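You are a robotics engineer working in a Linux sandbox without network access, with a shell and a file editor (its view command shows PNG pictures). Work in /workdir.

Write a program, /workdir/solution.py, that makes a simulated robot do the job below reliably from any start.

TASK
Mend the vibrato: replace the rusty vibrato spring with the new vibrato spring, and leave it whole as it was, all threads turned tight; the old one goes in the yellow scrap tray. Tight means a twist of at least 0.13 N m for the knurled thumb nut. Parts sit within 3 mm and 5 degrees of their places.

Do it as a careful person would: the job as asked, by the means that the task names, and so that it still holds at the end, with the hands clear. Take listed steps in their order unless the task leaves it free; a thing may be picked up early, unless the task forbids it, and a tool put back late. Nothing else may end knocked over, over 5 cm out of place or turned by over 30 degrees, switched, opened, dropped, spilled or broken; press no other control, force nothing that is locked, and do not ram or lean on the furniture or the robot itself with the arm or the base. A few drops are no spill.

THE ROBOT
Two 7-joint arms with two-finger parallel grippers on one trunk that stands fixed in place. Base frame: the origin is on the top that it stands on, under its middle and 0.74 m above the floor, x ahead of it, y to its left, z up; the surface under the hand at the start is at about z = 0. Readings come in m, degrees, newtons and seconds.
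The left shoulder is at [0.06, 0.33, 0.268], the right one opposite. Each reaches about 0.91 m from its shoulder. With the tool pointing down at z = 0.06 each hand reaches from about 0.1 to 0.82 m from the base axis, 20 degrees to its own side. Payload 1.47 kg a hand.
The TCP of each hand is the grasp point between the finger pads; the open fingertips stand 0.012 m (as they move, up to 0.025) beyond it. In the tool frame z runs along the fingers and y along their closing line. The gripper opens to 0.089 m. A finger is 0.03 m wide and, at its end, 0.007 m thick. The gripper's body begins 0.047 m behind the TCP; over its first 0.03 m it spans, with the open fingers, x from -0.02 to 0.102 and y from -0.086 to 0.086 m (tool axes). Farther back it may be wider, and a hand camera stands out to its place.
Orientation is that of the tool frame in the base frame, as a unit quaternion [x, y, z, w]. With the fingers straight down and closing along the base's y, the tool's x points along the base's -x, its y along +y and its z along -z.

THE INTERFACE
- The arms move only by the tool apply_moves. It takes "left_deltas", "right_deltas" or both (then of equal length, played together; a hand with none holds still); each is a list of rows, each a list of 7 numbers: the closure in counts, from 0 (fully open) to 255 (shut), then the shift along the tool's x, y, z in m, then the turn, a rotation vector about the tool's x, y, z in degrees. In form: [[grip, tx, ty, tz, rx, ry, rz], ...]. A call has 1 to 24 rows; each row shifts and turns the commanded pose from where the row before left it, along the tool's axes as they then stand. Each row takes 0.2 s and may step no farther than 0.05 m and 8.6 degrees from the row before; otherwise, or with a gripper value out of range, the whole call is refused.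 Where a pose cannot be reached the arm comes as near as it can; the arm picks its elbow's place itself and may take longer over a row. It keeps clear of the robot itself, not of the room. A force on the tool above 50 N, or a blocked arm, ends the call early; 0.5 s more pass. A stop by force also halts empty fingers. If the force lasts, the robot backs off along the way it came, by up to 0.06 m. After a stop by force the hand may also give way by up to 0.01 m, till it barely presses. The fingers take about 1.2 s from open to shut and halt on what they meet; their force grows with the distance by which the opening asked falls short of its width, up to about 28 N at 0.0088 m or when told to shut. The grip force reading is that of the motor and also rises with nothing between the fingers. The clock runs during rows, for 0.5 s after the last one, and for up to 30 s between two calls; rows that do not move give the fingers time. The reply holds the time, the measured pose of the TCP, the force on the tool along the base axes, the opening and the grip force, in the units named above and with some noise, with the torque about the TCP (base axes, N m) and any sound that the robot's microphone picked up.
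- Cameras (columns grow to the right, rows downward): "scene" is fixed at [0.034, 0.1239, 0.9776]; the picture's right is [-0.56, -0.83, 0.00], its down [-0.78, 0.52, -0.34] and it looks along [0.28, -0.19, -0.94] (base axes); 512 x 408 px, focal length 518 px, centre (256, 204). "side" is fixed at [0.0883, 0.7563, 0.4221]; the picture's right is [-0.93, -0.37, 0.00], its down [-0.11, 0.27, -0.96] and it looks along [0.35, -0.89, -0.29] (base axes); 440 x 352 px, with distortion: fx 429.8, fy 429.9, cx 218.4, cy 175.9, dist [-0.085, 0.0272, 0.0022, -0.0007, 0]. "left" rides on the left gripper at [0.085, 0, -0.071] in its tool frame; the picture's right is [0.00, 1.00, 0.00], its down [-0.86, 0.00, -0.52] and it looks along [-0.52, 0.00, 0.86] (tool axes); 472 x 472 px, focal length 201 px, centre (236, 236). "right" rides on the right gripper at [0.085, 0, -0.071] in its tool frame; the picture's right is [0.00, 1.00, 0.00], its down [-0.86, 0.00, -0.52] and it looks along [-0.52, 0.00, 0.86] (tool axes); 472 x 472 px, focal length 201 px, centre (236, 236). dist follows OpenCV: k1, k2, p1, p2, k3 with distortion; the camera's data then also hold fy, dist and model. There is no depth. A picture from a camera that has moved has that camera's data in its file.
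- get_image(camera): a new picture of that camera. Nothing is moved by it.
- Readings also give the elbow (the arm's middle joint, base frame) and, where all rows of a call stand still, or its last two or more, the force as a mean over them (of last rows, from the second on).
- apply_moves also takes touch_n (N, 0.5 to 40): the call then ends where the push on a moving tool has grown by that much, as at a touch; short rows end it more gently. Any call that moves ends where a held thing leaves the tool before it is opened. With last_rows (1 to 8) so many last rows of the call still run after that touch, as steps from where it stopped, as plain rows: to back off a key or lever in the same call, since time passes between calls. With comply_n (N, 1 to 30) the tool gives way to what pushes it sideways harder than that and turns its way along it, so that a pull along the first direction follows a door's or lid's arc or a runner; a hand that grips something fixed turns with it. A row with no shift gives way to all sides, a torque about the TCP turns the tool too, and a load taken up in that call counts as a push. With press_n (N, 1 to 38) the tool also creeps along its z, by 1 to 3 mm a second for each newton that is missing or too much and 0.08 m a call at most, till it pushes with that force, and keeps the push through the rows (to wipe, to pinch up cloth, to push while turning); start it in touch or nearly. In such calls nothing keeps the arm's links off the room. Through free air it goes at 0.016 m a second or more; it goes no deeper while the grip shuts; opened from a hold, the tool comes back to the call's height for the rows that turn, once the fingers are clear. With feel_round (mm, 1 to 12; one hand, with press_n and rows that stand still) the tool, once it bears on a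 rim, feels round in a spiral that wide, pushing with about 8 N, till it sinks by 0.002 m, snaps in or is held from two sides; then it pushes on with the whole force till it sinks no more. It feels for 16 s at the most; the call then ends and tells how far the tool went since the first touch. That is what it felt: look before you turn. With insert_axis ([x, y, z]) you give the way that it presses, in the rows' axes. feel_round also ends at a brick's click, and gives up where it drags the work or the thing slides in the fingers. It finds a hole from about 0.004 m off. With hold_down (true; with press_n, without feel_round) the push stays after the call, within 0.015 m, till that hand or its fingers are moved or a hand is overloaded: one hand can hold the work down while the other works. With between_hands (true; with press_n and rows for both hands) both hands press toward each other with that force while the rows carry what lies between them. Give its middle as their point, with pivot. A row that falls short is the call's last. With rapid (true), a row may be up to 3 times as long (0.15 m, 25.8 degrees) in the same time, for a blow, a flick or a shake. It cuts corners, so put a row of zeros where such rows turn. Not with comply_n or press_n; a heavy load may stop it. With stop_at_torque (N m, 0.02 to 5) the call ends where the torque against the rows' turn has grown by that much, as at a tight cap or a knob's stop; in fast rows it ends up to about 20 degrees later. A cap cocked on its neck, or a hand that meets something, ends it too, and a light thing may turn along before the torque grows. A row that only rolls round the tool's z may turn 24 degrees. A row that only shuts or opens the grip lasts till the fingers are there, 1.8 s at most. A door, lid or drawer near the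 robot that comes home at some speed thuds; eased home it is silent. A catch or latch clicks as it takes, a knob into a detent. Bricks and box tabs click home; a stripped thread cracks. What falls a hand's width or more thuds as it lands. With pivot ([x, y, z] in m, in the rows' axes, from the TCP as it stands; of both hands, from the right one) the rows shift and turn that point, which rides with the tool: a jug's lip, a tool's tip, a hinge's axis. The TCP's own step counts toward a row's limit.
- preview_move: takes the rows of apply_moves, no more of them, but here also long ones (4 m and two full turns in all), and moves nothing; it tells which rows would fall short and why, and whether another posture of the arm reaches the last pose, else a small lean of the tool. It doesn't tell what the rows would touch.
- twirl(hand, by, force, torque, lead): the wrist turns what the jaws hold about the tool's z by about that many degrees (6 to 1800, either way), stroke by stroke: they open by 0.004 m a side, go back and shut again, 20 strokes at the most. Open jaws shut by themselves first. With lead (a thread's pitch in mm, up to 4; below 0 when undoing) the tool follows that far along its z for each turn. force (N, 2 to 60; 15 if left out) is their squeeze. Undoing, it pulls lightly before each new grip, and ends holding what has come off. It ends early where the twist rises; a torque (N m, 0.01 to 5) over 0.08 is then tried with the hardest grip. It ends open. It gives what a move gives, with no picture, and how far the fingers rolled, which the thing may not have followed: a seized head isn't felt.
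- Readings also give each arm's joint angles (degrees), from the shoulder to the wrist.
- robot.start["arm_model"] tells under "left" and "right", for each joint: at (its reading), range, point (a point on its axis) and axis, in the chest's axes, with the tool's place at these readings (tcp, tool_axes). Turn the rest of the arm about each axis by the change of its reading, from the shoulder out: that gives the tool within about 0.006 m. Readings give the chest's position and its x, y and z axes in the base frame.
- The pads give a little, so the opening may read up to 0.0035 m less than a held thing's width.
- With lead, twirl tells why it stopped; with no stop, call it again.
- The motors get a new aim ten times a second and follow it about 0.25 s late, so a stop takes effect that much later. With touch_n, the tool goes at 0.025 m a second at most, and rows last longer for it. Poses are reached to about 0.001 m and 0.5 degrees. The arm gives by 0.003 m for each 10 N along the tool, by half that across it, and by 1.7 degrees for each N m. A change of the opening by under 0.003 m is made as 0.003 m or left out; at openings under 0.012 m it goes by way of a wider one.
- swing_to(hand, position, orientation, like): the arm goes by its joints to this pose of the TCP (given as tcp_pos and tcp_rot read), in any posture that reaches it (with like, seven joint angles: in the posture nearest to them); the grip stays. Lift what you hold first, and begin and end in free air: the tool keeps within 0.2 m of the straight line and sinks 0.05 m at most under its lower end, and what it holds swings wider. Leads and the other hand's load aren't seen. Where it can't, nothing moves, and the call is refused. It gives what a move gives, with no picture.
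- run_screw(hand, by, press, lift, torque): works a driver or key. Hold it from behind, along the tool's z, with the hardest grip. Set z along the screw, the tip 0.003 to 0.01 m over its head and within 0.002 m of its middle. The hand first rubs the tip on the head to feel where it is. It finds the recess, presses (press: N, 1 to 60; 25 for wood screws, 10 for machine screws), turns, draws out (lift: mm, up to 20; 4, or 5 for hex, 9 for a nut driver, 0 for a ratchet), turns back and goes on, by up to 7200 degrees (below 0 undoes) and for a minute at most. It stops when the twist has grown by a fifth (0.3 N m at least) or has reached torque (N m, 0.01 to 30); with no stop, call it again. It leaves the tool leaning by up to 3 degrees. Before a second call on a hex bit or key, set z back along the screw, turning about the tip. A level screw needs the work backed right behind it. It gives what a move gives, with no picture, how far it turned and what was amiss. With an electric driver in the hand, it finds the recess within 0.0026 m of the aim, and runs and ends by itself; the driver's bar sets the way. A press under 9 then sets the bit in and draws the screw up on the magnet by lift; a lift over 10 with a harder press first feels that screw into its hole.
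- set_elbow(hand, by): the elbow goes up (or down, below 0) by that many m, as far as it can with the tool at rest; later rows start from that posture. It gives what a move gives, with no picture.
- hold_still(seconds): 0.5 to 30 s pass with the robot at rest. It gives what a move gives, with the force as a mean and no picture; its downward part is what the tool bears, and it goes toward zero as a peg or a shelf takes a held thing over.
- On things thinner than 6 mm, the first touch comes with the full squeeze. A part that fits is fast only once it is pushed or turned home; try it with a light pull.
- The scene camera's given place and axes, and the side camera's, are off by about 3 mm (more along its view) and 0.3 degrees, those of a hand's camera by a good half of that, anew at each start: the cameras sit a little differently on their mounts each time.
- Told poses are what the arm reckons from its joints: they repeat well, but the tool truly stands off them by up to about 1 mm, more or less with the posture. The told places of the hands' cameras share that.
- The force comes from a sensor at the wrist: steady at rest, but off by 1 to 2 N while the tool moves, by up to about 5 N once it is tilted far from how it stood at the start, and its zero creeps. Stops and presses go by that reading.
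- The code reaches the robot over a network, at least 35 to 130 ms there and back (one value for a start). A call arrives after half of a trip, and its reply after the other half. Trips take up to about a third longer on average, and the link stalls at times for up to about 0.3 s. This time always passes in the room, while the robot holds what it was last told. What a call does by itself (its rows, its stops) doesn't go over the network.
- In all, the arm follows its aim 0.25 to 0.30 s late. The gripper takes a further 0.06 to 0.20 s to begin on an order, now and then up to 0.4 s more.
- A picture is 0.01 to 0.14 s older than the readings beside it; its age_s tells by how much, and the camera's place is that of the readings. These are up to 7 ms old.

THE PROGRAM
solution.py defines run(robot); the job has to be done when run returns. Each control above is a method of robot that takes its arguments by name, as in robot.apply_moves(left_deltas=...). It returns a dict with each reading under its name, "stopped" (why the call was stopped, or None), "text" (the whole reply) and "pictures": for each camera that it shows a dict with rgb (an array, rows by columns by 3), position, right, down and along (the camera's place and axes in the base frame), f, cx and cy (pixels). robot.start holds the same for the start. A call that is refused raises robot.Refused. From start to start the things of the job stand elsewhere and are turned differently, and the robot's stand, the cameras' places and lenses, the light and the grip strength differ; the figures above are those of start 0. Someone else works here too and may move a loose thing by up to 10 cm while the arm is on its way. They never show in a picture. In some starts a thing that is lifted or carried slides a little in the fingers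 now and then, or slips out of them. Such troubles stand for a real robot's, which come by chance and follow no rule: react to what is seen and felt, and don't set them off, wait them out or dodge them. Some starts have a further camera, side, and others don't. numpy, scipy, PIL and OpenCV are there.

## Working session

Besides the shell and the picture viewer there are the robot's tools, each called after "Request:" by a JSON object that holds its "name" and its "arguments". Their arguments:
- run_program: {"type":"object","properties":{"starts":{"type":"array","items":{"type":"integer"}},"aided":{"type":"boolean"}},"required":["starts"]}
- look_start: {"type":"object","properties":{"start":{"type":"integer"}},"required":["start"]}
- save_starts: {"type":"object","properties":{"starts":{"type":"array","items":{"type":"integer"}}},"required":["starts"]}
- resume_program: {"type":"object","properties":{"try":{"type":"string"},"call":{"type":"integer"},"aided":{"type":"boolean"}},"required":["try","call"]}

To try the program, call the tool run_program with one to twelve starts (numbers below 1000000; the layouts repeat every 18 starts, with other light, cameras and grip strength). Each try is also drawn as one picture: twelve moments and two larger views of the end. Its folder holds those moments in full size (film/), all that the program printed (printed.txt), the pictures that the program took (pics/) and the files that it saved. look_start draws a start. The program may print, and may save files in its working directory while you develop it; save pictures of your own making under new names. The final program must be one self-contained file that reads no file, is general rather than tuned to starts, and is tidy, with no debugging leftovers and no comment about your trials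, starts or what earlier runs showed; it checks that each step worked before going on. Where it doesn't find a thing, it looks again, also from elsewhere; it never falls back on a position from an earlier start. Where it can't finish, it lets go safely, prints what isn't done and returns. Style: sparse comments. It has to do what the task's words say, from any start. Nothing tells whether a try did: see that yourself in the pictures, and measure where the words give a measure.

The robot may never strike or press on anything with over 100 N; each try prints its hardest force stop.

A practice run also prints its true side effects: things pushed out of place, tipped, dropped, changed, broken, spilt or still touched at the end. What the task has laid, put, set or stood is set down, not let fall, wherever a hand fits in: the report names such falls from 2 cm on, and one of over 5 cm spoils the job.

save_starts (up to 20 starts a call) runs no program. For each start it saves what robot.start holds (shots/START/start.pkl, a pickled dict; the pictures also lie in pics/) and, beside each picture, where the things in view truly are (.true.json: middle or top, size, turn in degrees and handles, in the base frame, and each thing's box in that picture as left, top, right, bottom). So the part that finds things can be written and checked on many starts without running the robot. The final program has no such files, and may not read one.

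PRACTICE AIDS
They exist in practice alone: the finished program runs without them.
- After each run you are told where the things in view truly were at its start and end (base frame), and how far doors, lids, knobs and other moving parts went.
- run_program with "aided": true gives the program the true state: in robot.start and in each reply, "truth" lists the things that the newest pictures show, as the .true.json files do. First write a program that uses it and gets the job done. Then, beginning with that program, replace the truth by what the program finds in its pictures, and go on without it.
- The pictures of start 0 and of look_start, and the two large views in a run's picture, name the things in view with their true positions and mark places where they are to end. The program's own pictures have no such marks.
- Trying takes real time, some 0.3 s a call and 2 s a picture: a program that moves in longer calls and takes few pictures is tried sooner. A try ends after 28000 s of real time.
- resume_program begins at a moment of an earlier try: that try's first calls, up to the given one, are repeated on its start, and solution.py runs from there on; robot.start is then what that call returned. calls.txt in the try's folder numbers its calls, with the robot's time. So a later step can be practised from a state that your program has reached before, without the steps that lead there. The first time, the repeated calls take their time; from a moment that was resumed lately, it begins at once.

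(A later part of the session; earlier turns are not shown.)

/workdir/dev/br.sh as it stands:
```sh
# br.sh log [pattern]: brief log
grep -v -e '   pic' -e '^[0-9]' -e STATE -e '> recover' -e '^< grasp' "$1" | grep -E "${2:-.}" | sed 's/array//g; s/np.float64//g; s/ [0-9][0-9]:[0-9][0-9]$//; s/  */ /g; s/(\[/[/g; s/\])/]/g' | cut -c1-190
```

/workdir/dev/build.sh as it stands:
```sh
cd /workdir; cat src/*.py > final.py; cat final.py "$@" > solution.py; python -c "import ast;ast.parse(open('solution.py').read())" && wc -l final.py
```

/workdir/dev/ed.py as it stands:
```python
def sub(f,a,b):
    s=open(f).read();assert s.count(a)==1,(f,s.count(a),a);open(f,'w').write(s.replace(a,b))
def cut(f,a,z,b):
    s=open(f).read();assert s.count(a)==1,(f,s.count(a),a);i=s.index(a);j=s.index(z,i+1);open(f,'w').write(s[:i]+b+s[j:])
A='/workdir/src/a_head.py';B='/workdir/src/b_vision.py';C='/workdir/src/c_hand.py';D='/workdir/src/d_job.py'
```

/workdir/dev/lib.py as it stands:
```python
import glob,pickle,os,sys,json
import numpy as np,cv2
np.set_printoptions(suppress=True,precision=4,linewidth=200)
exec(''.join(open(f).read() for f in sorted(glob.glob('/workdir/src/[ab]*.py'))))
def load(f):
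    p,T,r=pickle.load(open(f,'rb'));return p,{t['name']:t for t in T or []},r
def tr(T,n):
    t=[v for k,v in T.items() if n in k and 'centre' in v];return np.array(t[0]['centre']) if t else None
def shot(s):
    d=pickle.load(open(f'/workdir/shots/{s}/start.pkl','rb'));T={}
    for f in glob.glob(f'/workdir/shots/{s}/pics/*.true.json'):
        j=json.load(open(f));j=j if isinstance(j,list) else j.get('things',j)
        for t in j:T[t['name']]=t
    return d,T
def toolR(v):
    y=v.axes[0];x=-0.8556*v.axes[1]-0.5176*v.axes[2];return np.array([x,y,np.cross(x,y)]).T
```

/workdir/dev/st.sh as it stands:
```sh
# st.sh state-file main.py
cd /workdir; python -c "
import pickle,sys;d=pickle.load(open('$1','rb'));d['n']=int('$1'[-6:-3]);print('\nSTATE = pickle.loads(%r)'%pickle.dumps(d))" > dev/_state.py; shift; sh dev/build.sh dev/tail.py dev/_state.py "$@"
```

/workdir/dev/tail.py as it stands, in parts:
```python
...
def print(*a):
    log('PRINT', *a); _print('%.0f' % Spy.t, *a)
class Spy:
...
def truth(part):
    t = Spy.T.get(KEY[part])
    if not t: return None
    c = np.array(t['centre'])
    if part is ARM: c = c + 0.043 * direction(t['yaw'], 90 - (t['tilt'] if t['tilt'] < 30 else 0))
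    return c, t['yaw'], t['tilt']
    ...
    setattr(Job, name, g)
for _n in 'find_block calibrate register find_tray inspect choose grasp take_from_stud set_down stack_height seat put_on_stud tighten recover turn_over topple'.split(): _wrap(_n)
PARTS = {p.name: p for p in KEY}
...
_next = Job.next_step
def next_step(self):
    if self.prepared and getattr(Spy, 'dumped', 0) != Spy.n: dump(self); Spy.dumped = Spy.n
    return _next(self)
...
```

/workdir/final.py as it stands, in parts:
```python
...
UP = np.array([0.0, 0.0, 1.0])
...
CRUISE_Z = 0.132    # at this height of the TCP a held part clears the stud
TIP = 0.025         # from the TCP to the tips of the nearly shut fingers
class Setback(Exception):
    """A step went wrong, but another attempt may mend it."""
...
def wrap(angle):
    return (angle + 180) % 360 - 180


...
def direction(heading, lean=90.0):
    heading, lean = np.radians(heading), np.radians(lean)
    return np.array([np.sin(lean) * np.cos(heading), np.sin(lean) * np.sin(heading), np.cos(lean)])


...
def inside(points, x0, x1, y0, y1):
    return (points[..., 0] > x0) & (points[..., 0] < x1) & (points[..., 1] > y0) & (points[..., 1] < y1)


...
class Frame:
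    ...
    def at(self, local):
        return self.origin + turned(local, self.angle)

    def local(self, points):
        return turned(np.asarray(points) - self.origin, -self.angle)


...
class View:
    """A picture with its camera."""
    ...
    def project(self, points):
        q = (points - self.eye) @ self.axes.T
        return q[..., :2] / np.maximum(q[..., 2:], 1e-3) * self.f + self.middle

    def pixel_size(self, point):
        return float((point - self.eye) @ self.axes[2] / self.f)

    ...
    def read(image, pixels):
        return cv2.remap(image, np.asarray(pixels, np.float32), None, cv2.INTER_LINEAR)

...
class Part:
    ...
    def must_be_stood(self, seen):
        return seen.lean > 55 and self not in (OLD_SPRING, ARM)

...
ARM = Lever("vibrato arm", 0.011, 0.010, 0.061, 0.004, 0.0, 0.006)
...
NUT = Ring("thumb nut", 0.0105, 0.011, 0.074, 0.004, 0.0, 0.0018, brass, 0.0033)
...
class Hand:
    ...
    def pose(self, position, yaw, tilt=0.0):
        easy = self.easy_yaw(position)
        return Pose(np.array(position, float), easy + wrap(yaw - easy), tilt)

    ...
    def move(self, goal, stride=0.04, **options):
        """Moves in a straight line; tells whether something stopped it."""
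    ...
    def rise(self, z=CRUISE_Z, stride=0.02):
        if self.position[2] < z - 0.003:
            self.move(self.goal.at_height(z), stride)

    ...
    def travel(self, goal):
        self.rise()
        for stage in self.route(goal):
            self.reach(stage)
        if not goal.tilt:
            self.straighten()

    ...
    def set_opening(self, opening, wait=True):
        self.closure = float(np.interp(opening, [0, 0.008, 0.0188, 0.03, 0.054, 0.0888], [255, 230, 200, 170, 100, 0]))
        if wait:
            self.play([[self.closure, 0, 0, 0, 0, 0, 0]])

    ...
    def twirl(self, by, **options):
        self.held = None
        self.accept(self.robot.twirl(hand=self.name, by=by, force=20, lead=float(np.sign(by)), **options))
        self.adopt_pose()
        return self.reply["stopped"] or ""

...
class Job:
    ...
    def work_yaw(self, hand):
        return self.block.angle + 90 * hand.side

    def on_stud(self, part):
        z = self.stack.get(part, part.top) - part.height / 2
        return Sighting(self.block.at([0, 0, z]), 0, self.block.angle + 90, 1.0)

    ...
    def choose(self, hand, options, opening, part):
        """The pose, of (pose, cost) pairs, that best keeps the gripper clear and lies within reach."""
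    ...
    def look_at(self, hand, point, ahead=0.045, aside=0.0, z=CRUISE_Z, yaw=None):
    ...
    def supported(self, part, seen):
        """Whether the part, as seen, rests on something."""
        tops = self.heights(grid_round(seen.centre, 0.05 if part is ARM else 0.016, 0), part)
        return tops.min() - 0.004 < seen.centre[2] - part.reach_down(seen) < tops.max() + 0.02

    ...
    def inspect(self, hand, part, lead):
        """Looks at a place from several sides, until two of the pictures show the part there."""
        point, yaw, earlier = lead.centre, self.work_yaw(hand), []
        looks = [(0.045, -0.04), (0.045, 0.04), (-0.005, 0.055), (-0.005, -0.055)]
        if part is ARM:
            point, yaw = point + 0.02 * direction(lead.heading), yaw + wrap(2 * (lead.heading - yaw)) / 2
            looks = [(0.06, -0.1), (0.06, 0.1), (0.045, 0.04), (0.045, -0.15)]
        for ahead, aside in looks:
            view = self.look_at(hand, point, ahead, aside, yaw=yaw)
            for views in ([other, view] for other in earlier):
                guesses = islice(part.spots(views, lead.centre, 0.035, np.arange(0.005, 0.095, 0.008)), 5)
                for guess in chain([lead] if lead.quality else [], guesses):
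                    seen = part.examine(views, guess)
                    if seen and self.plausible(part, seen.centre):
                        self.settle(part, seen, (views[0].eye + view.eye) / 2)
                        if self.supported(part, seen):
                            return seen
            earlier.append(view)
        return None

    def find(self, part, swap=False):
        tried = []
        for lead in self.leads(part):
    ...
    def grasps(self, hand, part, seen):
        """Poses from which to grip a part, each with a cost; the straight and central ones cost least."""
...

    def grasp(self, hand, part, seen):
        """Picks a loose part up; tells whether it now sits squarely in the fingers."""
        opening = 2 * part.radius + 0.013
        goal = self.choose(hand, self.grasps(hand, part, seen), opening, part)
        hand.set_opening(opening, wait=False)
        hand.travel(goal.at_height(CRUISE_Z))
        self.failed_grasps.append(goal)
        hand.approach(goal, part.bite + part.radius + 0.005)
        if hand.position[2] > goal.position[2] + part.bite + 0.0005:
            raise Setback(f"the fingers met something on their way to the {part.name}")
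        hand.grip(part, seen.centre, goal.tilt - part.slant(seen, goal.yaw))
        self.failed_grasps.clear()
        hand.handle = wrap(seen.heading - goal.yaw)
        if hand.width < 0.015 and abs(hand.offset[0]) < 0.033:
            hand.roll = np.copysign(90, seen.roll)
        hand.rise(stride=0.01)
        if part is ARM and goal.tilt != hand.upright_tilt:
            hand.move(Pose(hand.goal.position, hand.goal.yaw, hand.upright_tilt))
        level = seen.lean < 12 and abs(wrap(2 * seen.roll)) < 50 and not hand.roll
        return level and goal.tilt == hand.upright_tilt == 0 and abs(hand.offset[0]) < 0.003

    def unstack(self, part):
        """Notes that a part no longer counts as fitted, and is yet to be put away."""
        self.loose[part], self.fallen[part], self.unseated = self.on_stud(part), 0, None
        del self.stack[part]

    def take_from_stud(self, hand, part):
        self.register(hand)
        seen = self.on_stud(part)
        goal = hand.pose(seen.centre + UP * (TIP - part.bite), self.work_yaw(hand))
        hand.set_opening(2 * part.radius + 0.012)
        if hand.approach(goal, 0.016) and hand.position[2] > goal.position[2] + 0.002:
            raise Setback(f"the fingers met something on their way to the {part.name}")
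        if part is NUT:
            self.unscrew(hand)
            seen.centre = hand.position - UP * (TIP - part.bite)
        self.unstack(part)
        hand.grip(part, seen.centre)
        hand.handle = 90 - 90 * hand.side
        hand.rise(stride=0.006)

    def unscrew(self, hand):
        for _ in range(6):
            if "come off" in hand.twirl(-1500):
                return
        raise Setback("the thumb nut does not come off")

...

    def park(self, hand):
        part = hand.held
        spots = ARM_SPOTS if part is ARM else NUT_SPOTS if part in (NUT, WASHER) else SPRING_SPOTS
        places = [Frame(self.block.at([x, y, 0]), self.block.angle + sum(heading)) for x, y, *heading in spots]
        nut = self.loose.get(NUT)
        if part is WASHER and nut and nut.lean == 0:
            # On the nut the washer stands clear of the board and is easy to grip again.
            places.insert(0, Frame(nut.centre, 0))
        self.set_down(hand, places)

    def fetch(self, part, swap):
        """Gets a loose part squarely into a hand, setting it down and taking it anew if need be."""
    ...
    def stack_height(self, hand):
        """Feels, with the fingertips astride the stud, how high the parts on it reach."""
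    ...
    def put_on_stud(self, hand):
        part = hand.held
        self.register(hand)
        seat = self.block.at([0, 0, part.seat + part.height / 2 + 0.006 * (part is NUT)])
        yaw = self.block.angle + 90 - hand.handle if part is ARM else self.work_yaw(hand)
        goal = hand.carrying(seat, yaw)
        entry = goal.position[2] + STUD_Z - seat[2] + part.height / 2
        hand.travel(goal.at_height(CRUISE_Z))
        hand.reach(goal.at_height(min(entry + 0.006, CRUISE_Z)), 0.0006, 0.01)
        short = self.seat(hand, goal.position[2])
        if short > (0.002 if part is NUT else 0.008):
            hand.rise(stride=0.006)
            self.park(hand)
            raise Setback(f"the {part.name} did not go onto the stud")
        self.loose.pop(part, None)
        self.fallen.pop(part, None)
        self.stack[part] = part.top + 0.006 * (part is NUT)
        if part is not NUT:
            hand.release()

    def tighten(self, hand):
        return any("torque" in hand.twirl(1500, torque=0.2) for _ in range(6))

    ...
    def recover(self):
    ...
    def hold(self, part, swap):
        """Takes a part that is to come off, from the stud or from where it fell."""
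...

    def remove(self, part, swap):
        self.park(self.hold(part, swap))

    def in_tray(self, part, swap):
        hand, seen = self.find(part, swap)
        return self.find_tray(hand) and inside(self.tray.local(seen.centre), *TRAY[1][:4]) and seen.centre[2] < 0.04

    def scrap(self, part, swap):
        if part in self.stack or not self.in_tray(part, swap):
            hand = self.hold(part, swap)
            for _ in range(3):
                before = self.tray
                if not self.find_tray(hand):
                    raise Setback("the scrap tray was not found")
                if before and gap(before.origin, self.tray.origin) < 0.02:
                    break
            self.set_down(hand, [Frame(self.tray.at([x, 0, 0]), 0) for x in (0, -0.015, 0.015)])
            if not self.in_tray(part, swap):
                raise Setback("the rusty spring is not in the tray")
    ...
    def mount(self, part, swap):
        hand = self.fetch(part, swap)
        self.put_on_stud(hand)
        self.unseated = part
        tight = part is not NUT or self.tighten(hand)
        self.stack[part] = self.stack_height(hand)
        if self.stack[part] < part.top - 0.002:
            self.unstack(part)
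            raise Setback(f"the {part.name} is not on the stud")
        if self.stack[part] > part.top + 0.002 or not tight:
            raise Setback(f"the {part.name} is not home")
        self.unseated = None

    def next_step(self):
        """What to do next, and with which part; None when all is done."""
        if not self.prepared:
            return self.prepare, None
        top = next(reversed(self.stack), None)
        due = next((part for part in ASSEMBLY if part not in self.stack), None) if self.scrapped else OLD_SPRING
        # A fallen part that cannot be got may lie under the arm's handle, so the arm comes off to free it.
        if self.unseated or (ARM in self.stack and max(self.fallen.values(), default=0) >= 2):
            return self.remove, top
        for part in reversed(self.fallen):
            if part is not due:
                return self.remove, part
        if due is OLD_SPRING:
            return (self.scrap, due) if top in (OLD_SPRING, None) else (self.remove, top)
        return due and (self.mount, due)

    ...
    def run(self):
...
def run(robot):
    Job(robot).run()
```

```bash
cd /workdir && sh dev/br.sh runs/028_start2/log.txt '< inspect|choose|PRINT|topple|turn_over|Error' | cut -c1-150
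```

```text
< inspect S[0.3888 0.2345 0.0171] lean -0 head 89.8 q 0.70 roll -0) ('truth', ([0.39 , 0.236, 0.017], -90.0, 0), 'err', [-1.2, -1.5, 0.1])
< choose P[0.3888 0.2345 0.0381] 90 0) 
PRINT 0 got 68 78 (-90.0, 0)
PRINT [0.3306 0.0082 0.3301] 160.0
PRINT width 0.0101
< choose P[0.3893 0.1969 0.0382] -270 0) 
< inspect S[0.3868 0.2366 0.0231] lean -1 head 90.8 q 0.62 roll 89) ('truth', ([0.388, 0.238, 0.026], -90.0, 90), 'err', [-1.2, -1.4, -2.9])
< choose P[0.3868 0.2366 0.0441] 91 0) 
< choose P[0.3892 0.2347 0.0377] 90 0) 
> topple left S[0.3899 0.2346 0.0232] lean 0 head 90.2 q 1.00)
< inspect S[0.3774 0.2354 0.0171] lean -0 head 86.9 q 0.69 roll -0) ('truth', ([0.3787, 0.2371, 0.017 ], -93.0, 0), 'err', [-1.3, -1.6, 0.1])
< choose P[0.3774 0.2354 0.0381] 87 0) 
PRINT 1 got 95 127 (-93.0, 0)
PRINT [0.3308 0.0074 0.3292] 160.0
PRINT width 0.0101
< choose P[0.3893 0.1965 0.0382] -270 0) 
< inspect S[0.3928 0.2329 0.0177] lean -1 head 90.1 q 0.44 roll -93) ('truth', ([0.389, 0.235, 0.026], -90.0, 90), 'err', [ 3.8, -2.1, -8.3])
< choose P[0.3928 0.2329 0.0387] 90 0) 
< choose P[0.3892 0.2346 0.0378] 90 0) 
> topple left S[0.3899 0.2343 0.0175] lean 0 head 90.2 q 1.00)
< inspect S[0.4023 0.2342 0.0233] lean -1 head 91.2 q 0.60 roll 86) ('truth', ([0.4038, 0.236 , 0.026 ], -89.0, 90), 'err', [-1.5, -1.8, -2.7])
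< choose P[0.4023 0.2342 0.0443] 91 0) 
< choose P[0.3892 0.2349 0.0382] 90 0) 
> topple left S[0.3894 0.2346 0.0232] lean 0 head 90.2 q 1.00)
< inspect S[0.3775 0.2353 0.0171] lean -0 head 87.1 q 0.69 roll -0) ('truth', ([0.3795, 0.237 , 0.017 ], -92.0, 0), 'err', [-2. , -1.7, 0.1])
< choose P[0.3775 0.2353 0.0381] 87 0) 
PRINT 2 got 144 198 (-93.0, 0)
```

```bash
cd /workdir && python - <<'E'
exec(open('dev/ed.py').read())
sub(D,"point, yaw, earlier = lead.centre, self.work_yaw(hand), []","point, yaw, earlier, doubtful = lead.centre, self.work_yaw(hand), [], []")
sub(D,"""                        if self.supported(part, seen):
                            return seen
            earlier.append(view)
        return None
""","""                        if self.supported(part, seen):
                            if seen.quality > 0.53:
                                return seen
                            doubtful.append(seen)
            earlier.append(view)
        return max(doubtful, key=lambda seen: seen.quality, default=None)
""")
E
python - <<'E'
exec(open('/workdir/dev/lib.py').read())
for d in sorted(glob.glob('runs/0[12]*')):
    F=sorted(glob.glob(d+'/*.pkl'))
    if not F: continue
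    last={}
    for f in F[-6:]:
        try: T=load(f)[1]
        except Exception: continue
        for k,t in T.items():
            if any(w in k for w in('nut','washer','spring','arm')) and 'tilt' in t: last[k]=t
    odd={k:(t['tilt'],t['centre'][2]) for k,t in last.items() if t['tilt']>100}
    if odd: print(d,odd,open(d+'/printed.txt').read()[-40:].strip().split('\n')[-1])
E
```

```text
runs/015_start28 {'new vibrato spring': (180, 0.049)} ailed. Not done: tighten the thumb nut.
runs/018_start2 {'fibre washer': (180, 0.014)} 383 2 FAILED calls 87 146
runs/021_start41 {'vibrato arm': (180, 0.066), 'fibre washer': (180, 0.072)} 697 The vibrato is mended.
runs/023_start41 {'fibre washer': (180, 0.002)} 711 1 FAILED 119 305 (-90.0, 0)
runs/024_start41 {'fibre washer': (180, 0.002)} 418 1 FAILED 119 141 (-95.0, 0)
runs/025_start41 {'fibre washer': (180, 0.002)} 826 7 FAILED 341 384 (-90.0, 6)
```

```bash
cd /workdir && cat > dev/m1.py <<'E'
def main(job):
    rng = np.random.default_rng(11)
    for k in range(8):
        hand = None; n0 = Spy.n
        for attempt in range(4):
            try:
                hand = job.fetch(NUT, attempt == 2); break
            except (Setback, job.robot.Refused) as e:
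                print('  ', e); job.recover()
        t = truth(NUT); print(k, 'got' if hand else 'FAILED', n0, Spy.n, t and t[1:])
        if not hand: return
        if t and t[2] > 170:
            job.park(hand); break
        p = job.block.at([rng.uniform(0.03, 0.08), rng.uniform(0.06, 0.16), CRUISE_Z])
        try:
            hand.travel(hand.pose(p, job.work_yaw(hand), -80)); hand.held = None; hand.set_opening(0.045); hand.lost = NUT
        except Setback as e: print(e)
        job.recover(); hand.move(hand.pose(hand.position, job.work_yaw(hand)))
        job.look_at(hand, hand.position, 0.05, 0, 0.2); t = truth(NUT)
        print('   landed', t and (job.block.local(t[0]).round(3), t[1:]))
    job.run()
E
sh dev/st.sh runs/016_start2/state_170.st dev/m1.py
```

```text
1312 final.py
```

Request:
{"name": "resume_program", "arguments": {"try": "016_start2", "call": 170, "aided": true}}

```text
start 2: the program ran to its end; ended at 4348 s after 480 calls; force stops 0; side effects: none; picture: runs/029_start2/film.png
truly, at the start (base frame, m): new vibrato spring middle [0.296, -0.081, 0.025], turned -116.0 degrees; vibrato arm middle [0.282, 0.123, 0.066], turned -90.0 degrees; fibre washer middle [0.282, 0.08, 0.072], turned -90.0 degrees; knurled thumb nut middle [0.282, 0.08, 0.079], turned -90.0 degrees; rusty vibrato spring middle [0.282, 0.08, 0.048], turned -90.0 degrees; scrap tray top [0.303, -0.155, 0.016], turned -90.0 degrees; vibrato leaflet middle [0.623, 0.118, 0.133], turned -91.0 degrees; yellow scrap tray middle [0.303, -0.155, 0.024], turned -90.0 degrees; vibrato tailpiece middle [0.318, 0.08, 0.048], turned -90.0 degrees; grey work board middle [0.333, 0.09, 0.012], turned -90.0 degrees
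truly, at the end (base frame, m): new vibrato spring middle [0.281, 0.079, 0.049], turned -123.0 degrees; vibrato arm middle [0.28, 0.123, 0.066], turned -90.0 degrees; fibre washer middle [0.424, 0.11, 0.014], turned -61.0 degrees; knurled thumb nut middle [0.279, 0.079, 0.077], turned -60.0 degrees; rusty vibrato spring middle [0.301, -0.154, 0.029], turned -91.0 degrees; scrap tray top [0.301, -0.156, 0.016], turned -90.0 degrees; polishing cloth middle [0.196, -0.48, 0.018], its own corners [[0.13, -0.416, 0.001], [0.102, -0.496, 0.023], [0.252, -0.476, 0.001], [0.221, -0.374, 0.001]], 25% lying open; yellow scrap tray middle [0.301, -0.156, 0.024], turned -90.0 degrees; folded red t-shirt middle [0.172, -0.742, 0.029], turned -89.0 degrees; folded red t-shirt middle [0.179, -0.739, 0.009], turned -91.0 degrees
474 0 got 170 182 (59.0, 0)
483    landed (array([0.055, 0.09 , 0.032]), (179.0, 90))
497    the thumb nut slipped out of the fingers
553 1 got 187 231 (145.0, 0)
561    landed (array([ 0.234, -0.078,  0.006]), (-175.0, 0))
627 2 got 236 283 (92.0, 0)
634    landed (array([0.083, 0.263, 0.022]), (88.0, 90))
656    the thumb nut slipped out of the fingers
673 3 got 288 314 (-160.0, 0)
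681    landed (array([0.038, 0.143, 0.018]), (-180.0, 180))
694    the thumb nut slipped out of the fingers
712 4 got 319 346 (175.0, 180)
1117 Setback: the thumb nut is not home.
1552 Setback: the thumb nut is not on the stud.
1952 Setback: the thumb nut is not on the stud.
2354 Setback: the thumb nut is not on the stud.
2747 Setback: the thumb nut is not on the stud.
3134 Setback: the thumb nut is not on the stud.
3562 Setback: the thumb nut is not on the stud.
3958 Setback: the thumb nut is not on the stud.
4345 Setback: the thumb nut is not on the stud.
4348 Not done: fit the thumb nut.
```

```bash
cd /workdir && sh dev/br.sh runs/029_start2/log.txt '< inspect|PRINT|tighten|stack_h|seat|Error' | cut -c1-150; grep twirl runs/029_start2/log.txt | cut -c1-330
```

```text
< inspect S[0.342 0.2055 0.0175] lean 0 head 0.0 q 0.81) ('truth', ([0.344, 0.206, 0.018], 60.0, 0), 'err', [-2. , -0.5, -0.5])
PRINT 0 got 170 182 (59.0, 0)
PRINT landed ([0.055, 0.09 , 0.032], (179.0, 90))
< inspect S[0.3309 0.1669 0.0322] lean 63 head 96.0 q 0.86) ('truth', ([0.333, 0.168, 0.032], 179.0, 90), 'err', [-2.1, -1.1, 0.2])
PRINT the thumb nut slipped out of the fingers
< inspect S[0.3668 0.3366 0.0225] lean 90 head 135.0 q 0.80) ('truth', ([0.368, 0.338, 0.022], 45.0, 90), 'err', [-1.2, -1.4, 0.5])
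< inspect S[0.4139 0.1505 0.0175] lean 0 head 0.0 q 0.81) ('truth', ([0.416, 0.151, 0.018], 145.0, 0), 'err', [-2.1, -0.5, -0.5])
PRINT 1 got 187 231 (145.0, 0)
PRINT landed ([ 0.234, -0.078, 0.006], (-175.0, 0))
< inspect None ('truth', ([0.513, 0.001, 0.006], -175.0, 0), 'err', None)
< inspect S[0.513 0.002 0.0055] lean 0 head 0.0 q 0.81) ('truth', ([0.513, 0.001, 0.006], -175.0, 0), 'err', [-0. , 1. , -0.5])
< inspect S[0.4128 0.1495 0.0175] lean 0 head 0.0 q 0.82) ('truth', ([0.414, 0.15 , 0.018], 93.0, 0), 'err', [-1.2, -0.5, -0.5])
PRINT 2 got 236 283 (92.0, 0)
PRINT landed ([0.083, 0.263, 0.022], (88.0, 90))
< inspect S[0.3597 0.3402 0.0226] lean 89 head 176.3 q 0.76) ('truth', ([0.361, 0.341, 0.022], 88.0, 90), 'err', [-1.3, -0.8, 0.6])
PRINT the thumb nut slipped out of the fingers
< inspect S[0.3573 0.2212 0.0175] lean 0 head 0.0 q 0.68) ('truth', ([0.359, 0.222, 0.018], -159.0, 0), 'err', [-1.7, -0.8, -0.5])
PRINT 3 got 288 314 (-160.0, 0)
PRINT landed ([0.038, 0.143, 0.018], (-180.0, 180))
< inspect S[0.3151 0.2198 0.0175] lean 0 head 0.0 q 0.64) ('truth', ([0.316, 0.221, 0.018], -180.0, 180), 'err', [-0.9, -1.2, -0.5])
PRINT the thumb nut slipped out of the fingers
< inspect S[0.317 0.2182 0.0175] lean 0 head 0.0 q 0.81) ('truth', ([0.319, 0.219, 0.018], 175.0, 180), 'err', [-2. , -0.8, -0.5])
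PRINT 4 got 319 346 (175.0, 180)
< inspect S[0.4124 0.151 0.0175] lean 0 head 0.0 q 0.81) ('truth', ([0.414, 0.152, 0.018], -160.0, 180), 'err', [-1.6, -1. , -0.5])
> seat left 0.1065
< seat -0.0041 
> tighten left
< tighten False 
< stack_height 0.0845 
PRINT Setback: the thumb nut is not home.
< inspect S[0.4113 0.1488 0.022 ] lean 0 head 0.0 q 0.72) ('truth', ([0.413, 0.15 , 0.021], 88.0, 180), 'err', [-1.7, -1.2, 1. ])
> seat left 0.1064
< seat -0.0045 
> tighten left
< tighten False 
< stack_height 0.0818 
PRINT Setback: the thumb nut is not on the stud.
< inspect S[0.2787 0.0768 0.0785] lean 0 head 0.0 q 0.81) ('truth', ([0.28 , 0.078, 0.077], 156.0, 180), 'err', [-1.3, -1.2, 1.5])
> seat left 0.1072
< seat -0.005 
> tighten left
< tighten False 
< stack_height 0.0817 
PRINT Setback: the thumb nut is not on the stud.
< inspect S[0.2793 0.0792 0.0772] lean 0 head 0.0 q 0.79) ('truth', ([0.279, 0.078, 0.077], -131.0, 180), 'err', [0.3, 1.2, 0.2])
> seat right 0.1061
< seat -0.0068 
> tighten right
< tighten False 
< stack_height 0.0816 
PRINT Setback: the thumb nut is not on the stud.
< inspect S[0.2795 0.0771 0.0785] lean 0 head 0.0 q 0.82) ('truth', ([0.281, 0.079, 0.077], -141.0, 180), 'err', [-1.5, -1.9, 1.5])
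> seat left 0.1064
< seat -0.0056 
> tighten left
< tighten False 
< stack_height 0.0816 
PRINT Setback: the thumb nut is not on the stud.
< inspect S[0.2783 0.0781 0.0778] lean 0 head 0.0 q 0.82) ('truth', ([0.28 , 0.079, 0.077], 121.0, 180), 'err', [-1.7, -0.9, 0.8])
> seat left 0.1061
< seat -0.0059 
> tighten left
< tighten False 
< stack_height 0.0814 
PRINT Setback: the thumb nut is not on the stud.
< inspect S[0.2811 0.0798 0.0761] lean 0 head 0.0 q 0.80) ('truth', ([0.281, 0.079, 0.077], 13.0, 180), 'err', [ 0.1, 0.8, -0.9])
> seat right 0.1067
< seat -0.0061 
> tighten right
< tighten False 
< stack_height 0.0818 
PRINT Setback: the thumb nut is not on the stud.
< inspect S[0.278 0.0772 0.078 ] lean 0 head 0.0 q 0.82) ('truth', ([0.279, 0.079, 0.077], 174.0, 180), 'err', [-1. , -1.8, 1. ])
> seat left 0.1069
< seat -0.0061 
> tighten left
< tighten False 
< stack_height 0.0817 
PRINT Setback: the thumb nut is not on the stud.
< inspect S[0.2787 0.0775 0.0785] lean 0 head 0.0 q 0.81) ('truth', ([0.28 , 0.079, 0.077], 49.0, 180), 'err', [-1.3, -1.5, 1.5])
> seat left 0.1061
< seat -0.0058 
> tighten left
< tighten False 
< stack_height 0.0815 
PRINT Setback: the thumb nut is not on the stud.
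PRINT Not done: fit the thumb nut.
371    l 807.0 twirl 0 {'by': 1500} [0.2794, 0.0783, 0.1007] Fz 0.7 op 0.0325 J [47, -13, 1, 154, 0, 38, -151]  ['fingers rolled: 1010.0', 'strokes: 7']
372    l 867.5 twirl 0 {'by': 1500} [0.2789, 0.0784, 0.1003] Fz 0.6 op 0.0318 J [49, -13, -1, 154, 0, 38, -161]  ['fingers rolled: 910.0', 'strokes: 6']
373    l 927.7 twirl 0 {'by': 1500} [0.2791, 0.079, 0.0991] Fz 0.3 op 0.0318 J [49, -13, 0, 154, 0, 38, -162]  ['fingers rolled: 900.0', 'strokes: 6']
374    l 988.0 twirl 0 {'by': 1500} [0.2782, 0.0783, 0.0992] Fz 0.5 op 0.0318 J [47, -13, 1, 154, 1, 38, -154]  ['fingers rolled: 890.0', 'strokes: 6']
375    l 1047.7 twirl 0 {'by': 1500} [0.2797, 0.0782, 0.0988] Fz 0.7 op 0.0318 J [48, -12, 0, 154, 0, 39, -154]  ['fingers rolled: 900.0', 'strokes: 6']
376    l 1107.4 twirl 0 {'by': 1500} [0.2783, 0.0783, 0.0993] Fz 0.6 op 0.0318 J [47, -13, 1, 154, 0, 39, -155]  ['fingers rolled: 900.0', 'strokes: 6']
389    l 1133.2 twirl 0 {'by': -1500} [0.279, 0.0782, 0.1052] Fz 0.4 op 0.0213 J [-12, -29, 63, 152, 35, 47, 172] it has come off its thread and is still held ['fingers rolled: -240.0', 'strokes: 2']
416    l 1233.5 twirl 0 {'by': 1500} [0.2791, 0.079, 0.0994] Fz 0.9 op 0.0318 J [46, -13, 2, 155, 1, 38, -152]  ['fingers rolled: 1010.0', 'strokes: 7']
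417    l 1303.5 twirl 0 {'by': 1500} [0.2783, 0.0787, 0.0996] Fz 0.7 op 0.0318 J [50, -14, -1, 155, 0, 38, -163]  ['fingers rolled: 1090.0', 'strokes: 7']
418    l 1363.3 twirl 0 {'by': 1500} [0.279, 0.0781, 0.1002] Fz 0.7 op 0.0325 J [48, -13, 0, 154, 0, 38, -154]  ['fingers rolled: 890.0', 'strokes: 6']
419    l 1423.0 twirl 0 {'by': 1500} [0.2797, 0.0777, 0.1002] Fz 0.8 op 0.0325 J [47, -13, 1, 154, 0, 39, -154]  ['fingers rolled: 900.0', 'strokes: 6']
420    l 1482.5 twirl 0 {'by': 1500} [0.2805, 0.0782, 0.1005] Fz 0.9 op 0.0318 J [47, -12, 1, 153, 0, 39, -154]  ['fingers rolled: 900.0', 'strokes: 6']
421    l 1542.2 twirl 0 {'by': 1500} [0.2798, 0.0782, 0.1008] Fz 0.8 op 0.0325 J [47, -13, 1, 154, 0, 39, -154]  ['fingers rolled: 900.0', 'strokes: 6']
447    l 1632.7 twirl 0 {'by': 1500} [0.2793, 0.0783, 0.101] Fz 0.8 op 0.0333 J [50, -13, -1, 154, 0, 38, -161]  ['fingers rolled: 1020.0', 'strokes: 7']
448    l 1692.1 twirl 0 {'by': 1500} [0.2795, 0.0794, 0.1003] Fz 0.6 op 0.0325 J [50, -13, -1, 154, 0, 38, -162]  ['fingers rolled: 900.0', 'strokes: 6']
449    l 1752.2 twirl 0 {'by': 1500} [0.2787, 0.0785, 0.1003] Fz 0.8 op 0.0325 J [49, -13, 0, 154, 0, 39, -162]  ['fingers rolled: 900.0', 'strokes: 6']
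450    l 1812.2 twirl 0 {'by': 1500} [0.2778, 0.0788, 0.1001] Fz 1.0 op 0.0325 J [50, -14, -1, 155, 0, 38, -163]  ['fingers rolled: 900.0', 'strokes: 6']
451    l 1871.9 twirl 0 {'by': 1500} [0.2785, 0.0783, 0.1011] Fz 1.0 op 0.0325 J [48, -13, 0, 155, 0, 38, -154]  ['fingers rolled: 890.0', 'strokes: 6']
452    l 1942.2 twirl 0 {'by': 1500} [0.2785, 0.0786, 0.1017] Fz 0.9 op 0.0318 J [49, -14, 0, 154, 0, 39, -155]  ['fingers rolled: 1080.0', 'strokes: 7']
478    r 2040.3 twirl 0 {'by': 1500} [0.2792, 0.078, 0.0993] Fz -1.3 op 0.0325 J [-42, -53, 94, 124, 59, 66, 152]  ['fingers rolled: 1120.0', 'strokes: 7']
479    r 2105.8 twirl 0 {'by': 1500} [0.2785, 0.0787, 0.1001] Fz -0.9 op 0.0325 J [-42, -51, 95, 123, 57, 66, 133]  ['fingers rolled: 880.0', 'strokes: 6']
480    r 2171.3 twirl 0 {'by': 1500} [0.2796, 0.0787, 0.102] Fz -0.7 op 0.0318 J [-43, -51, 95, 123, 56, 66, 124]  ['fingers rolled: 890.0', 'strokes: 6']
481    r 2237.5 twirl 0 {'by': 1500} [0.2788, 0.0796, 0.1029] Fz -0.5 op 0.0318 J [-43, -48, 96, 122, 54, 65, 125]  ['fingers rolled: 900.0', 'strokes: 6']
482    r 2303.6 twirl 0 {'by': 1500} [0.2789, 0.0808, 0.1047] Fz -0.4 op 0.0318 J [-43, -50, 95, 122, 55, 65, 135]  ['fingers rolled: 910.0', 'strokes: 6']
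483    r 2346.5 twirl 0 {'by': 1500} [0.2785, 0.0802, 0.1083] Fz 0.3 op 0.0 J [-60, -17, 120, 126, 19, 47, -20] the grip shut on nothing ['fingers rolled: 360.0', 'strokes: 3']
511    l 2439.4 twirl 0 {'by': 1500} [0.28, 0.08, 0.1002] Fz 1.1 op 0.0329 J [50, -13, -1, 154, 0, 38, -162]  ['fingers rolled: 1020.0', 'strokes: 7']
512    l 2498.9 twirl 0 {'by': 1500} [0.2799, 0.0793, 0.1009] Fz 1.0 op 0.0329 J [49, -13, 0, 154, 0, 40, -162]  ['fingers rolled: 900.0', 'strokes: 6']
513    l 2558.0 twirl 0 {'by': 1500} [0.2803, 0.0785, 0.1014] Fz 1.1 op 0.0339 J [47, -13, 1, 153, 0, 40, -153]  ['fingers rolled: 890.0', 'strokes: 6']
514    l 2618.2 twirl 0 {'by': 1500} [0.279, 0.0795, 0.1024] Fz 1.1 op 0.0336 J [47, -13, 1, 154, 0, 39, -153]  ['fingers rolled: 900.0', 'strokes: 6']
515    l 2677.4 twirl 0 {'by': 1500} [0.28, 0.0791, 0.1034] Fz 0.9 op 0.0325 J [48, -13, 0, 154, 0, 40, -153]  ['fingers rolled: 900.0', 'strokes: 6']
516    l 2737.1 twirl 0 {'by': 1500} [0.2792, 0.0794, 0.1037] Fz 0.9 op 0.0333 J [48, -14, 0, 154, 0, 39, -153]  ['fingers rolled: 900.0', 'strokes: 6']
541    l 2825.3 twirl 0 {'by': 1500} [0.2793, 0.0798, 0.1003] Fz 1.0 op 0.0325 J [50, -13, -1, 155, 0, 38, -163]  ['fingers rolled: 1020.0', 'strokes: 7']
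542    l 2885.2 twirl 0 {'by': 1500} [0.2799, 0.0797, 0.1011] Fz 1.1 op 0.0318 J [50, -13, -1, 154, 0, 39, -164]  ['fingers rolled: 900.0', 'strokes: 6']
543    l 2945.2 twirl 0 {'by': 1500} [0.2803, 0.079, 0.1023] Fz 1.3 op 0.0325 J [48, -13, 0, 154, 0, 39, -154]  ['fingers rolled: 890.0', 'strokes: 6']
544    l 3005.2 twirl 0 {'by': 1500} [0.2792, 0.0789, 0.1029] Fz 1.3 op 0.0318 J [47, -13, 1, 154, 0, 39, -153]  ['fingers rolled: 900.0', 'strokes: 6']
545    l 3065.2 twirl 0 {'by': 1500} [0.2797, 0.0784, 0.1032] Fz 1.2 op 0.0318 J [48, -13, 1, 154, 0, 39, -153]  ['fingers rolled: 900.0', 'strokes: 6']
546    l 3124.6 twirl 0 {'by': 1500} [0.2803, 0.0786, 0.104] Fz 1.0 op 0.0318 J [48, -14, 0, 154, 0, 39, -153]  ['fingers rolled: 900.0', 'strokes: 6']
571    r 3219.7 twirl 0 {'by': 1500} [0.2814, 0.0805, 0.1003] Fz -0.9 op 0.0325 J [-43, -53, 94, 122, 60, 68, 151]  ['fingers rolled: 1121.0', 'strokes: 7']
572    r 3285.4 twirl 0 {'by': 1500} [0.2796, 0.0798, 0.1002] Fz -0.7 op 0.0325 J [-43, -52, 94, 123, 58, 66, 143]  ['fingers rolled: 890.0', 'strokes: 6']
573    r 3351.7 twirl 0 {'by': 1500} [0.2796, 0.0801, 0.0998] Fz -0.6 op 0.0325 J [-43, -52, 95, 122, 58, 66, 134]  ['fingers rolled: 890.0', 'strokes: 6']
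574    r 3417.8 twirl 0 {'by': 1500} [0.2791, 0.0794, 0.0993] Fz -0.5 op 0.0325 J [-43, -51, 95, 123, 57, 66, 124]  ['fingers rolled: 890.0', 'strokes: 6']
575    r 3483.0 twirl 0 {'by': 1500} [0.2794, 0.0798, 0.0994] Fz -0.8 op 0.0325 J [-43, -49, 96, 123, 56, 64, 126]  ['fingers rolled: 900.0', 'strokes: 6']
576    r 3548.2 twirl 0 {'by': 1500} [0.2787, 0.0795, 0.0994] Fz -0.5 op 0.0325 J [-42, -49, 95, 124, 57, 64, 136]  ['fingers rolled: 910.0', 'strokes: 6']
606    l 3649.2 twirl 0 {'by': 1500} [0.2794, 0.0786, 0.0984] Fz 1.0 op 0.0329 J [49, -13, 0, 155, 0, 38, -161]  ['fingers rolled: 1020.0', 'strokes: 7']
607    l 3709.1 twirl 0 {'by': 1500} [0.2798, 0.0799, 0.0981] Fz 1.2 op 0.0336 J [49, -13, 0, 155, 0, 38, -161]  ['fingers rolled: 900.0', 'strokes: 6']
608    l 3768.6 twirl 0 {'by': 1500} [0.2793, 0.0803, 0.0976] Fz 1.4 op 0.0333 J [50, -13, -1, 155, 0, 38, -162]  ['fingers rolled: 900.0', 'strokes: 6']
609    l 3828.5 twirl 0 {'by': 1500} [0.2795, 0.0788, 0.0977] Fz 1.2 op 0.0318 J [49, -13, 0, 155, 0, 38, -163]  ['fingers rolled: 900.0', 'strokes: 6']
610    l 3888.2 twirl 0 {'by': 1500} [0.2785, 0.0793, 0.0982] Fz 1.4 op 0.0318 J [48, -13, 0, 154, 0, 38, -154]  ['fingers rolled: 890.0', 'strokes: 6']
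611    l 3948.0 twirl 0 {'by': 1500} [0.28, 0.0794, 0.0983] Fz 1.2 op 0.0318 J [47, -12, 0, 154, 1, 39, -155]  ['fingers rolled: 900.0', 'strokes: 6']
636    l 4036.3 twirl 0 {'by': 1500} [0.2791, 0.0787, 0.1003] Fz 1.1 op 0.0325 J [49, -13, 0, 154, 0, 38, -162]  ['fingers rolled: 1020.0', 'strokes: 7']
637    l 4095.7 twirl 0 {'by': 1500} [0.2789, 0.0792, 0.101] Fz 1.0 op 0.0318 J [50, -13, -1, 154, 0, 39, -163]  ['fingers rolled: 900.0', 'strokes: 6']
638    l 4155.8 twirl 0 {'by': 1500} [0.2797, 0.0779, 0.101] Fz 1.1 op 0.0325 J [47, -13, 1, 154, 0, 39, -153]  ['fingers rolled: 890.0', 'strokes: 6']
639    l 4215.9 twirl 0 {'by': 1500} [0.2803, 0.0781, 0.1022] Fz 0.8 op 0.0318 J [48, -13, 1, 154, 0, 39, -153]  ['fingers rolled: 900.0', 'strokes: 6']
640    l 4275.9 twirl 0 {'by': 1500} [0.2806, 0.0783, 0.102] Fz 1.0 op 0.0318 J [48, -13, 0, 154, 0, 39, -153]  ['fingers rolled: 900.0', 'strokes: 6']
641    l 4335.3 twirl 0 {'by': 1500} [0.2791, 0.0788, 0.1016] Fz 1.3 op 0.0318 J [49, -14, 0, 155, 0, 38, -153]  ['fingers rolled: 900.0', 'strokes: 6']
```

```bash
cd /workdir && grep -h -B1 "> tighten" runs/021*/log.txt runs/016*/log.txt | grep "< seat" | tr '\n' ' '; grep -h "twirl 0 {'by': 1500" runs/021*/log.txt | cut -c1-70,130-330; python - <<'E'
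exec(open('/workdir/dev/lib.py').read())
ims={0:[],180:[]}
for f in sorted(glob.glob('runs/029_start2/*.pkl')):
    p,T,_=load(f);t=T.get('knurled thumb nut')
    if not t or t['tilt'] not in ims or t['centre'][2]>0.03: continue
    v=View(p);c=np.array(t['centre'])
    if v.pixel_size(c)>0.00095: continue
    u=v.project(c);r=0.02/v.pixel_size(c)
    if not(20<u[0]<450 and 20<u[1]<270):continue
    M=np.array([[r/100,0,u[0]-r],[0,r/100,u[1]-r]]);im=cv2.warpAffine(p['rgb'][:,:,::-1],M,(200,200),flags=cv2.WARP_INVERSE_MAP|cv2.INTER_CUBIC)
    cv2.putText(im,'%s %d'%(f[-12:-9],t['tilt']),(2,12),0,0.45,(255,255,255));ims[t['tilt']].append(im)
n=min(7,*map(len,ims.values()));cv2.imwrite('v.png',np.vstack([np.hstack(ims[k][:n]) for k in ims]))
E
```

```text
< seat -0.0007  < seat -0.0002  < seat -0.0002  < seat 0.0  < seat -0.0003  < seat -0.0005  < seat 0.0  < seat -0.0007  < seat 0.0001  < seat 0.0004  < seat 0.0002  240    l 606.7 twirl 0 {'by': 1500} [0.282, 0.0298, 0.1027] Fz 0.5 op 1010.0', 'strokes: 7']
241    l 668.6 twirl 0 {'by': 1500} [0.2818, 0.0306, 0.0997] Fz 0.3 op 900.0', 'strokes: 6']
242    l 712.3 twirl 0 {'by': 1500} [0.2815, 0.0306, 0.0995] Fz 0.2 opst rose to the torque asked for ['fingers rolled: 231.0', 'strokes: 5']
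190    l 547.6 twirl 0 {'by': 1500} [0.2313, 0.0297, 0.1036] Fz 0.1 op 1020.0', 'strokes: 7']
191    l 607.1 twirl 0 {'by': 1500} [0.2315, 0.0306, 0.1014] Fz -0.1 o: 910.0', 'strokes: 6']
192    l 640.5 twirl 0 {'by': 1500} [0.232, 0.03, 0.0995] Fz 0.1 op 0. rose to the torque asked for ['fingers rolled: 223.0', 'strokes: 4']
212    l 562.9 twirl 0 {'by': 1500} [0.2329, -0.0197, 0.1043] Fz 0.0 o 1020.0', 'strokes: 7']
213    l 623.1 twirl 0 {'by': 1500} [0.2321, -0.0198, 0.101] Fz -0.1 o: 900.0', 'strokes: 6']
214    l 656.8 twirl 0 {'by': 1500} [0.2325, -0.0202, 0.0997] Fz 0.1 ost rose to the torque asked for ['fingers rolled: 231.0', 'strokes: 4']
236    l 590.4 twirl 0 {'by': 1500} [0.1814, 0.0306, 0.1032] Fz 0.7 op1040.0', 'strokes: 7']
237    l 650.5 twirl 0 {'by': 1500} [0.1822, 0.0307, 0.1007] Fz 0.5 op 900.0', 'strokes: 6']
238    l 683.8 twirl 0 {'by': 1500} [0.1818, 0.0313, 0.0997] Fz 0.3 opist rose to the torque asked for ['fingers rolled: 223.0', 'strokes: 4']
225    l 591.3 twirl 0 {'by': 1500} [0.2834, 0.0771, 0.1025] Fz 0.5 op1010.0', 'strokes: 7']
226    l 652.0 twirl 0 {'by': 1500} [0.2834, 0.0778, 0.1] Fz 0.5 op 0..0', 'strokes: 6']
227    l 685.7 twirl 0 {'by': 1500} [0.2836, 0.0774, 0.0993] Fz 0.8 opist rose to the torque asked for ['fingers rolled: 231.0', 'strokes: 4']
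207    l 558.5 twirl 0 {'by': 1500} [0.2812, 0.0296, 0.1032] Fz 0.1 op1010.0', 'strokes: 7']
208    l 629.0 twirl 0 {'by': 1500} [0.2811, 0.0297, 0.0998] Fz -0.2 o 1090.0', 'strokes: 7']
209    l 651.5 twirl 0 {'by': 1500} [0.2816, 0.0298, 0.0998] Fz -0.2 orist rose to the torque asked for ['fingers rolled: 63.0', 'strokes: 3']
201    l 541.5 twirl 0 {'by': 1500} [0.2813, 0.0795, 0.1041] Fz -0.2 o 1010.0', 'strokes: 7']
202    l 602.0 twirl 0 {'by': 1500} [0.2816, 0.0802, 0.1015] Fz -0.4 o 910.0', 'strokes: 6']
203    l 635.8 twirl 0 {'by': 1500} [0.2818, 0.0804, 0.1011] Fz -0.5 orist rose to the torque asked for ['fingers rolled: 232.0', 'strokes: 4']
192    l 525.0 twirl 0 {'by': 1500} [0.2805, 0.079, 0.1024] Fz 0.0 op 1010.0', 'strokes: 7']
193    l 585.0 twirl 0 {'by': 1500} [0.2815, 0.0796, 0.1001] Fz -0.2 o: 910.0', 'strokes: 6']
194    l 618.3 twirl 0 {'by': 1500} [0.2814, 0.0796, 0.0997] Fz -0.1 orist rose to the torque asked for ['fingers rolled: 233.0', 'strokes: 4']
```

View /workdir/v.png

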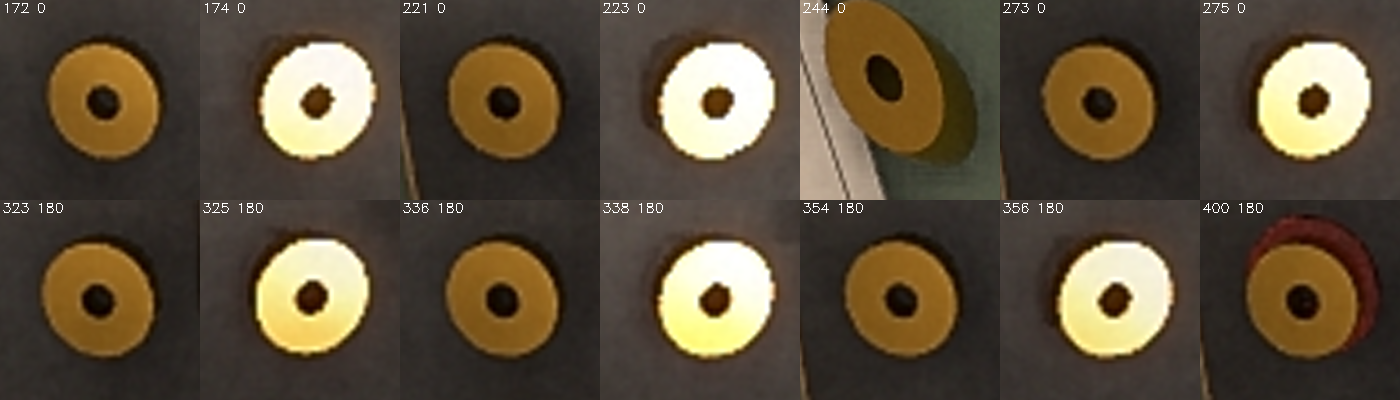

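```bash
cd /workdir && python - <<'E'
exec(open('dev/ed.py').read())
sub(D,'''    def grasp(self, hand, part, seen):
''','''    def grasp(self, hand, part, seen, options=None):
''')
sub(D,"goal = self.choose(hand, self.grasps(hand, part, seen), opening, part)","goal = self.choose(hand, options or self.grasps(hand, part, seen), opening, part)")
sub(D,'''        seen = self.on_stud(part)
        goal = hand.pose(seen.centre + UP * (TIP - part.bite), self.work_yaw(hand))
''','''        seen, depth = self.on_stud(part), TIP - part.bite + 0.001 * (part is NUT)
        goal = hand.pose(seen.centre + UP * depth, self.work_yaw(hand))
''')
sub(D,"seen.centre = hand.position - UP * (TIP - part.bite)","seen.centre = hand.position - UP * depth")
sub(D,'hand.twirl(-1500)','hand.twirl(-1500, lead=-1.0)')
sub(D,'any("torque" in hand.twirl(1500, torque=0.2) for _ in range(6))','any("torque" in hand.twirl(1500, lead=0.85, torque=0.2) for _ in range(4))')
sub(C,"force=20, lead=float(np.sign(by)), **options","force=20, **options")
sub(D,'''    def park(self, hand):
''','''    def tumble(self, hand):
        """Turns the held nut onto its other face: lays it on its side, grips it from above and tips it further."""
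        hand.upright_tilt = -75
        self.park(hand)
        yaw = hand.goal.yaw
        hand, seen = self.find(NUT)
        if NUT.must_be_stood(seen):
            yaw += wrap(2 * (seen.heading - yaw)) / 2
            goal = hand.pose(seen.centre - 0.007 * direction(yaw) + (TIP - NUT.bite) * UP, yaw)
            self.grasp(hand, NUT, seen, [(goal, 0)])
            hand.upright_tilt = -72
            self.park(hand)

    def park(self, hand):
''')
sub(D,'''        if short > (0.002 if part is NUT else 0.008):
''','''        if part is NUT and short < -0.0025:
            hand.rise(stride=0.006)
            self.tumble(hand)
            raise Setback("the thumb nut slid past the start of its thread, and has been turned over")
        if short > (0.002 if part is NUT else 0.008):
''')
sub(D,'''    def remove(self, part, swap):
        self.park(self.hold(part, swap))
''','''    def remove(self, part, swap):
        doubtful = part is self.unseated
        hand = self.hold(part, swap)
        self.park(hand)
        if doubtful and self.stack:
            self.measure(hand)

    def measure(self, hand):
        """Feels the top of the stack; strikes off the parts that are not there, and tells whether the rest is home."""
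        height = self.stack_height(hand)
        for part in reversed(list(self.stack)):
            if height > part.top - (0.005 if part is NUT else 0.002):
                self.stack[part] = height
                self.unseated = part if abs(height - part.top) > 0.002 else None
                return not self.unseated
            self.unstack(part)
        return True
''')
cut(D,"        self.stack[part] = self.stack_height(hand)\n","    def next_step",'''        home = self.measure(hand)
        if part not in self.stack:
            raise Setback(f"the {part.name} is not on the stud")
        if not (home and tight):
            self.unseated = part
            raise Setback(f"the {part.name} is not home")

    def buried(self, part):
        """Whether a fallen part that cannot be got may lie under the arm."""
        seen = self.loose.get(part)
        return self.fallen[part] >= 2 and (not seen or inside(self.block.local(seen.centre), -0.045, 0.045, -0.07, 0.16))

''')
sub(D,'''        # A fallen part that cannot be got may lie under the arm's handle, so the arm comes off to free it.
        if self.unseated or (ARM in self.stack and max(self.fallen.values(), default=0) >= 2):
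''','''        if self.unseated or (ARM in self.stack and any(map(self.buried, self.fallen))):
''')
sub('dev/tail.py','turn_over topple','turn_over topple tumble')
E
cat > dev/m1.py <<'E'
def main(job):
    hand = job.fetch(NUT, False)
    job.tumble(hand)
    print('staged', truth(NUT))
    job.run()
E
sh dev/st.sh runs/016_start2/state_170.st dev/m1.py
```

```text
1347 final.py
```

Request:
{"name": "resume_program", "arguments": {"try": "016_start2", "call": 170, "aided": true}}

```text
start 2: the program ran to its end; ended at 736 s after 89 calls; force stops 0; side effects: none; picture: runs/030_start2/film.png
truly, at the start (base frame, m): new vibrato spring middle [0.296, -0.081, 0.025], turned -116.0 degrees; vibrato arm middle [0.282, 0.123, 0.066], turned -90.0 degrees; fibre washer middle [0.282, 0.08, 0.072], turned -90.0 degrees; knurled thumb nut middle [0.282, 0.08, 0.079], turned -90.0 degrees; rusty vibrato spring middle [0.282, 0.08, 0.048], turned -90.0 degrees; scrap tray top [0.303, -0.155, 0.016], turned -90.0 degrees; vibrato leaflet middle [0.623, 0.118, 0.133], turned -91.0 degrees; yellow scrap tray middle [0.303, -0.155, 0.024], turned -90.0 degrees; vibrato tailpiece middle [0.318, 0.08, 0.048], turned -90.0 degrees; grey work board middle [0.333, 0.09, 0.012], turned -90.0 degrees
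truly, at the end (base frame, m): new vibrato spring middle [0.281, 0.081, 0.048], turned -117.0 degrees; vibrato arm middle [0.281, 0.125, 0.066], turned -91.0 degrees; fibre washer middle [0.28, 0.082, 0.072], turned -90.0 degrees; knurled thumb nut middle [0.28, 0.081, 0.079], turned 20.0 degrees; rusty vibrato spring middle [0.301, -0.152, 0.029], turned -90.0 degrees; scrap tray top [0.302, -0.154, 0.016], turned -90.0 degrees; polishing cloth middle [0.196, -0.48, 0.018], its own corners [[0.13, -0.416, 0.001], [0.102, -0.496, 0.023], [0.252, -0.476, 0.001], [0.221, -0.374, 0.001]], 25% lying open; yellow scrap tray middle [0.302, -0.154, 0.024], turned -90.0 degrees; folded red t-shirt middle [0.172, -0.742, 0.029], turned -89.0 degrees; folded red t-shirt middle [0.179, -0.739, 0.009], turned -91.0 degrees
489 staged (array([0.41 , 0.169, 0.018]), -34.0, 180)
548 Setback: the thumb nut slid past the start of its thread, and has been turned over.
736 The vibrato is mended.
```

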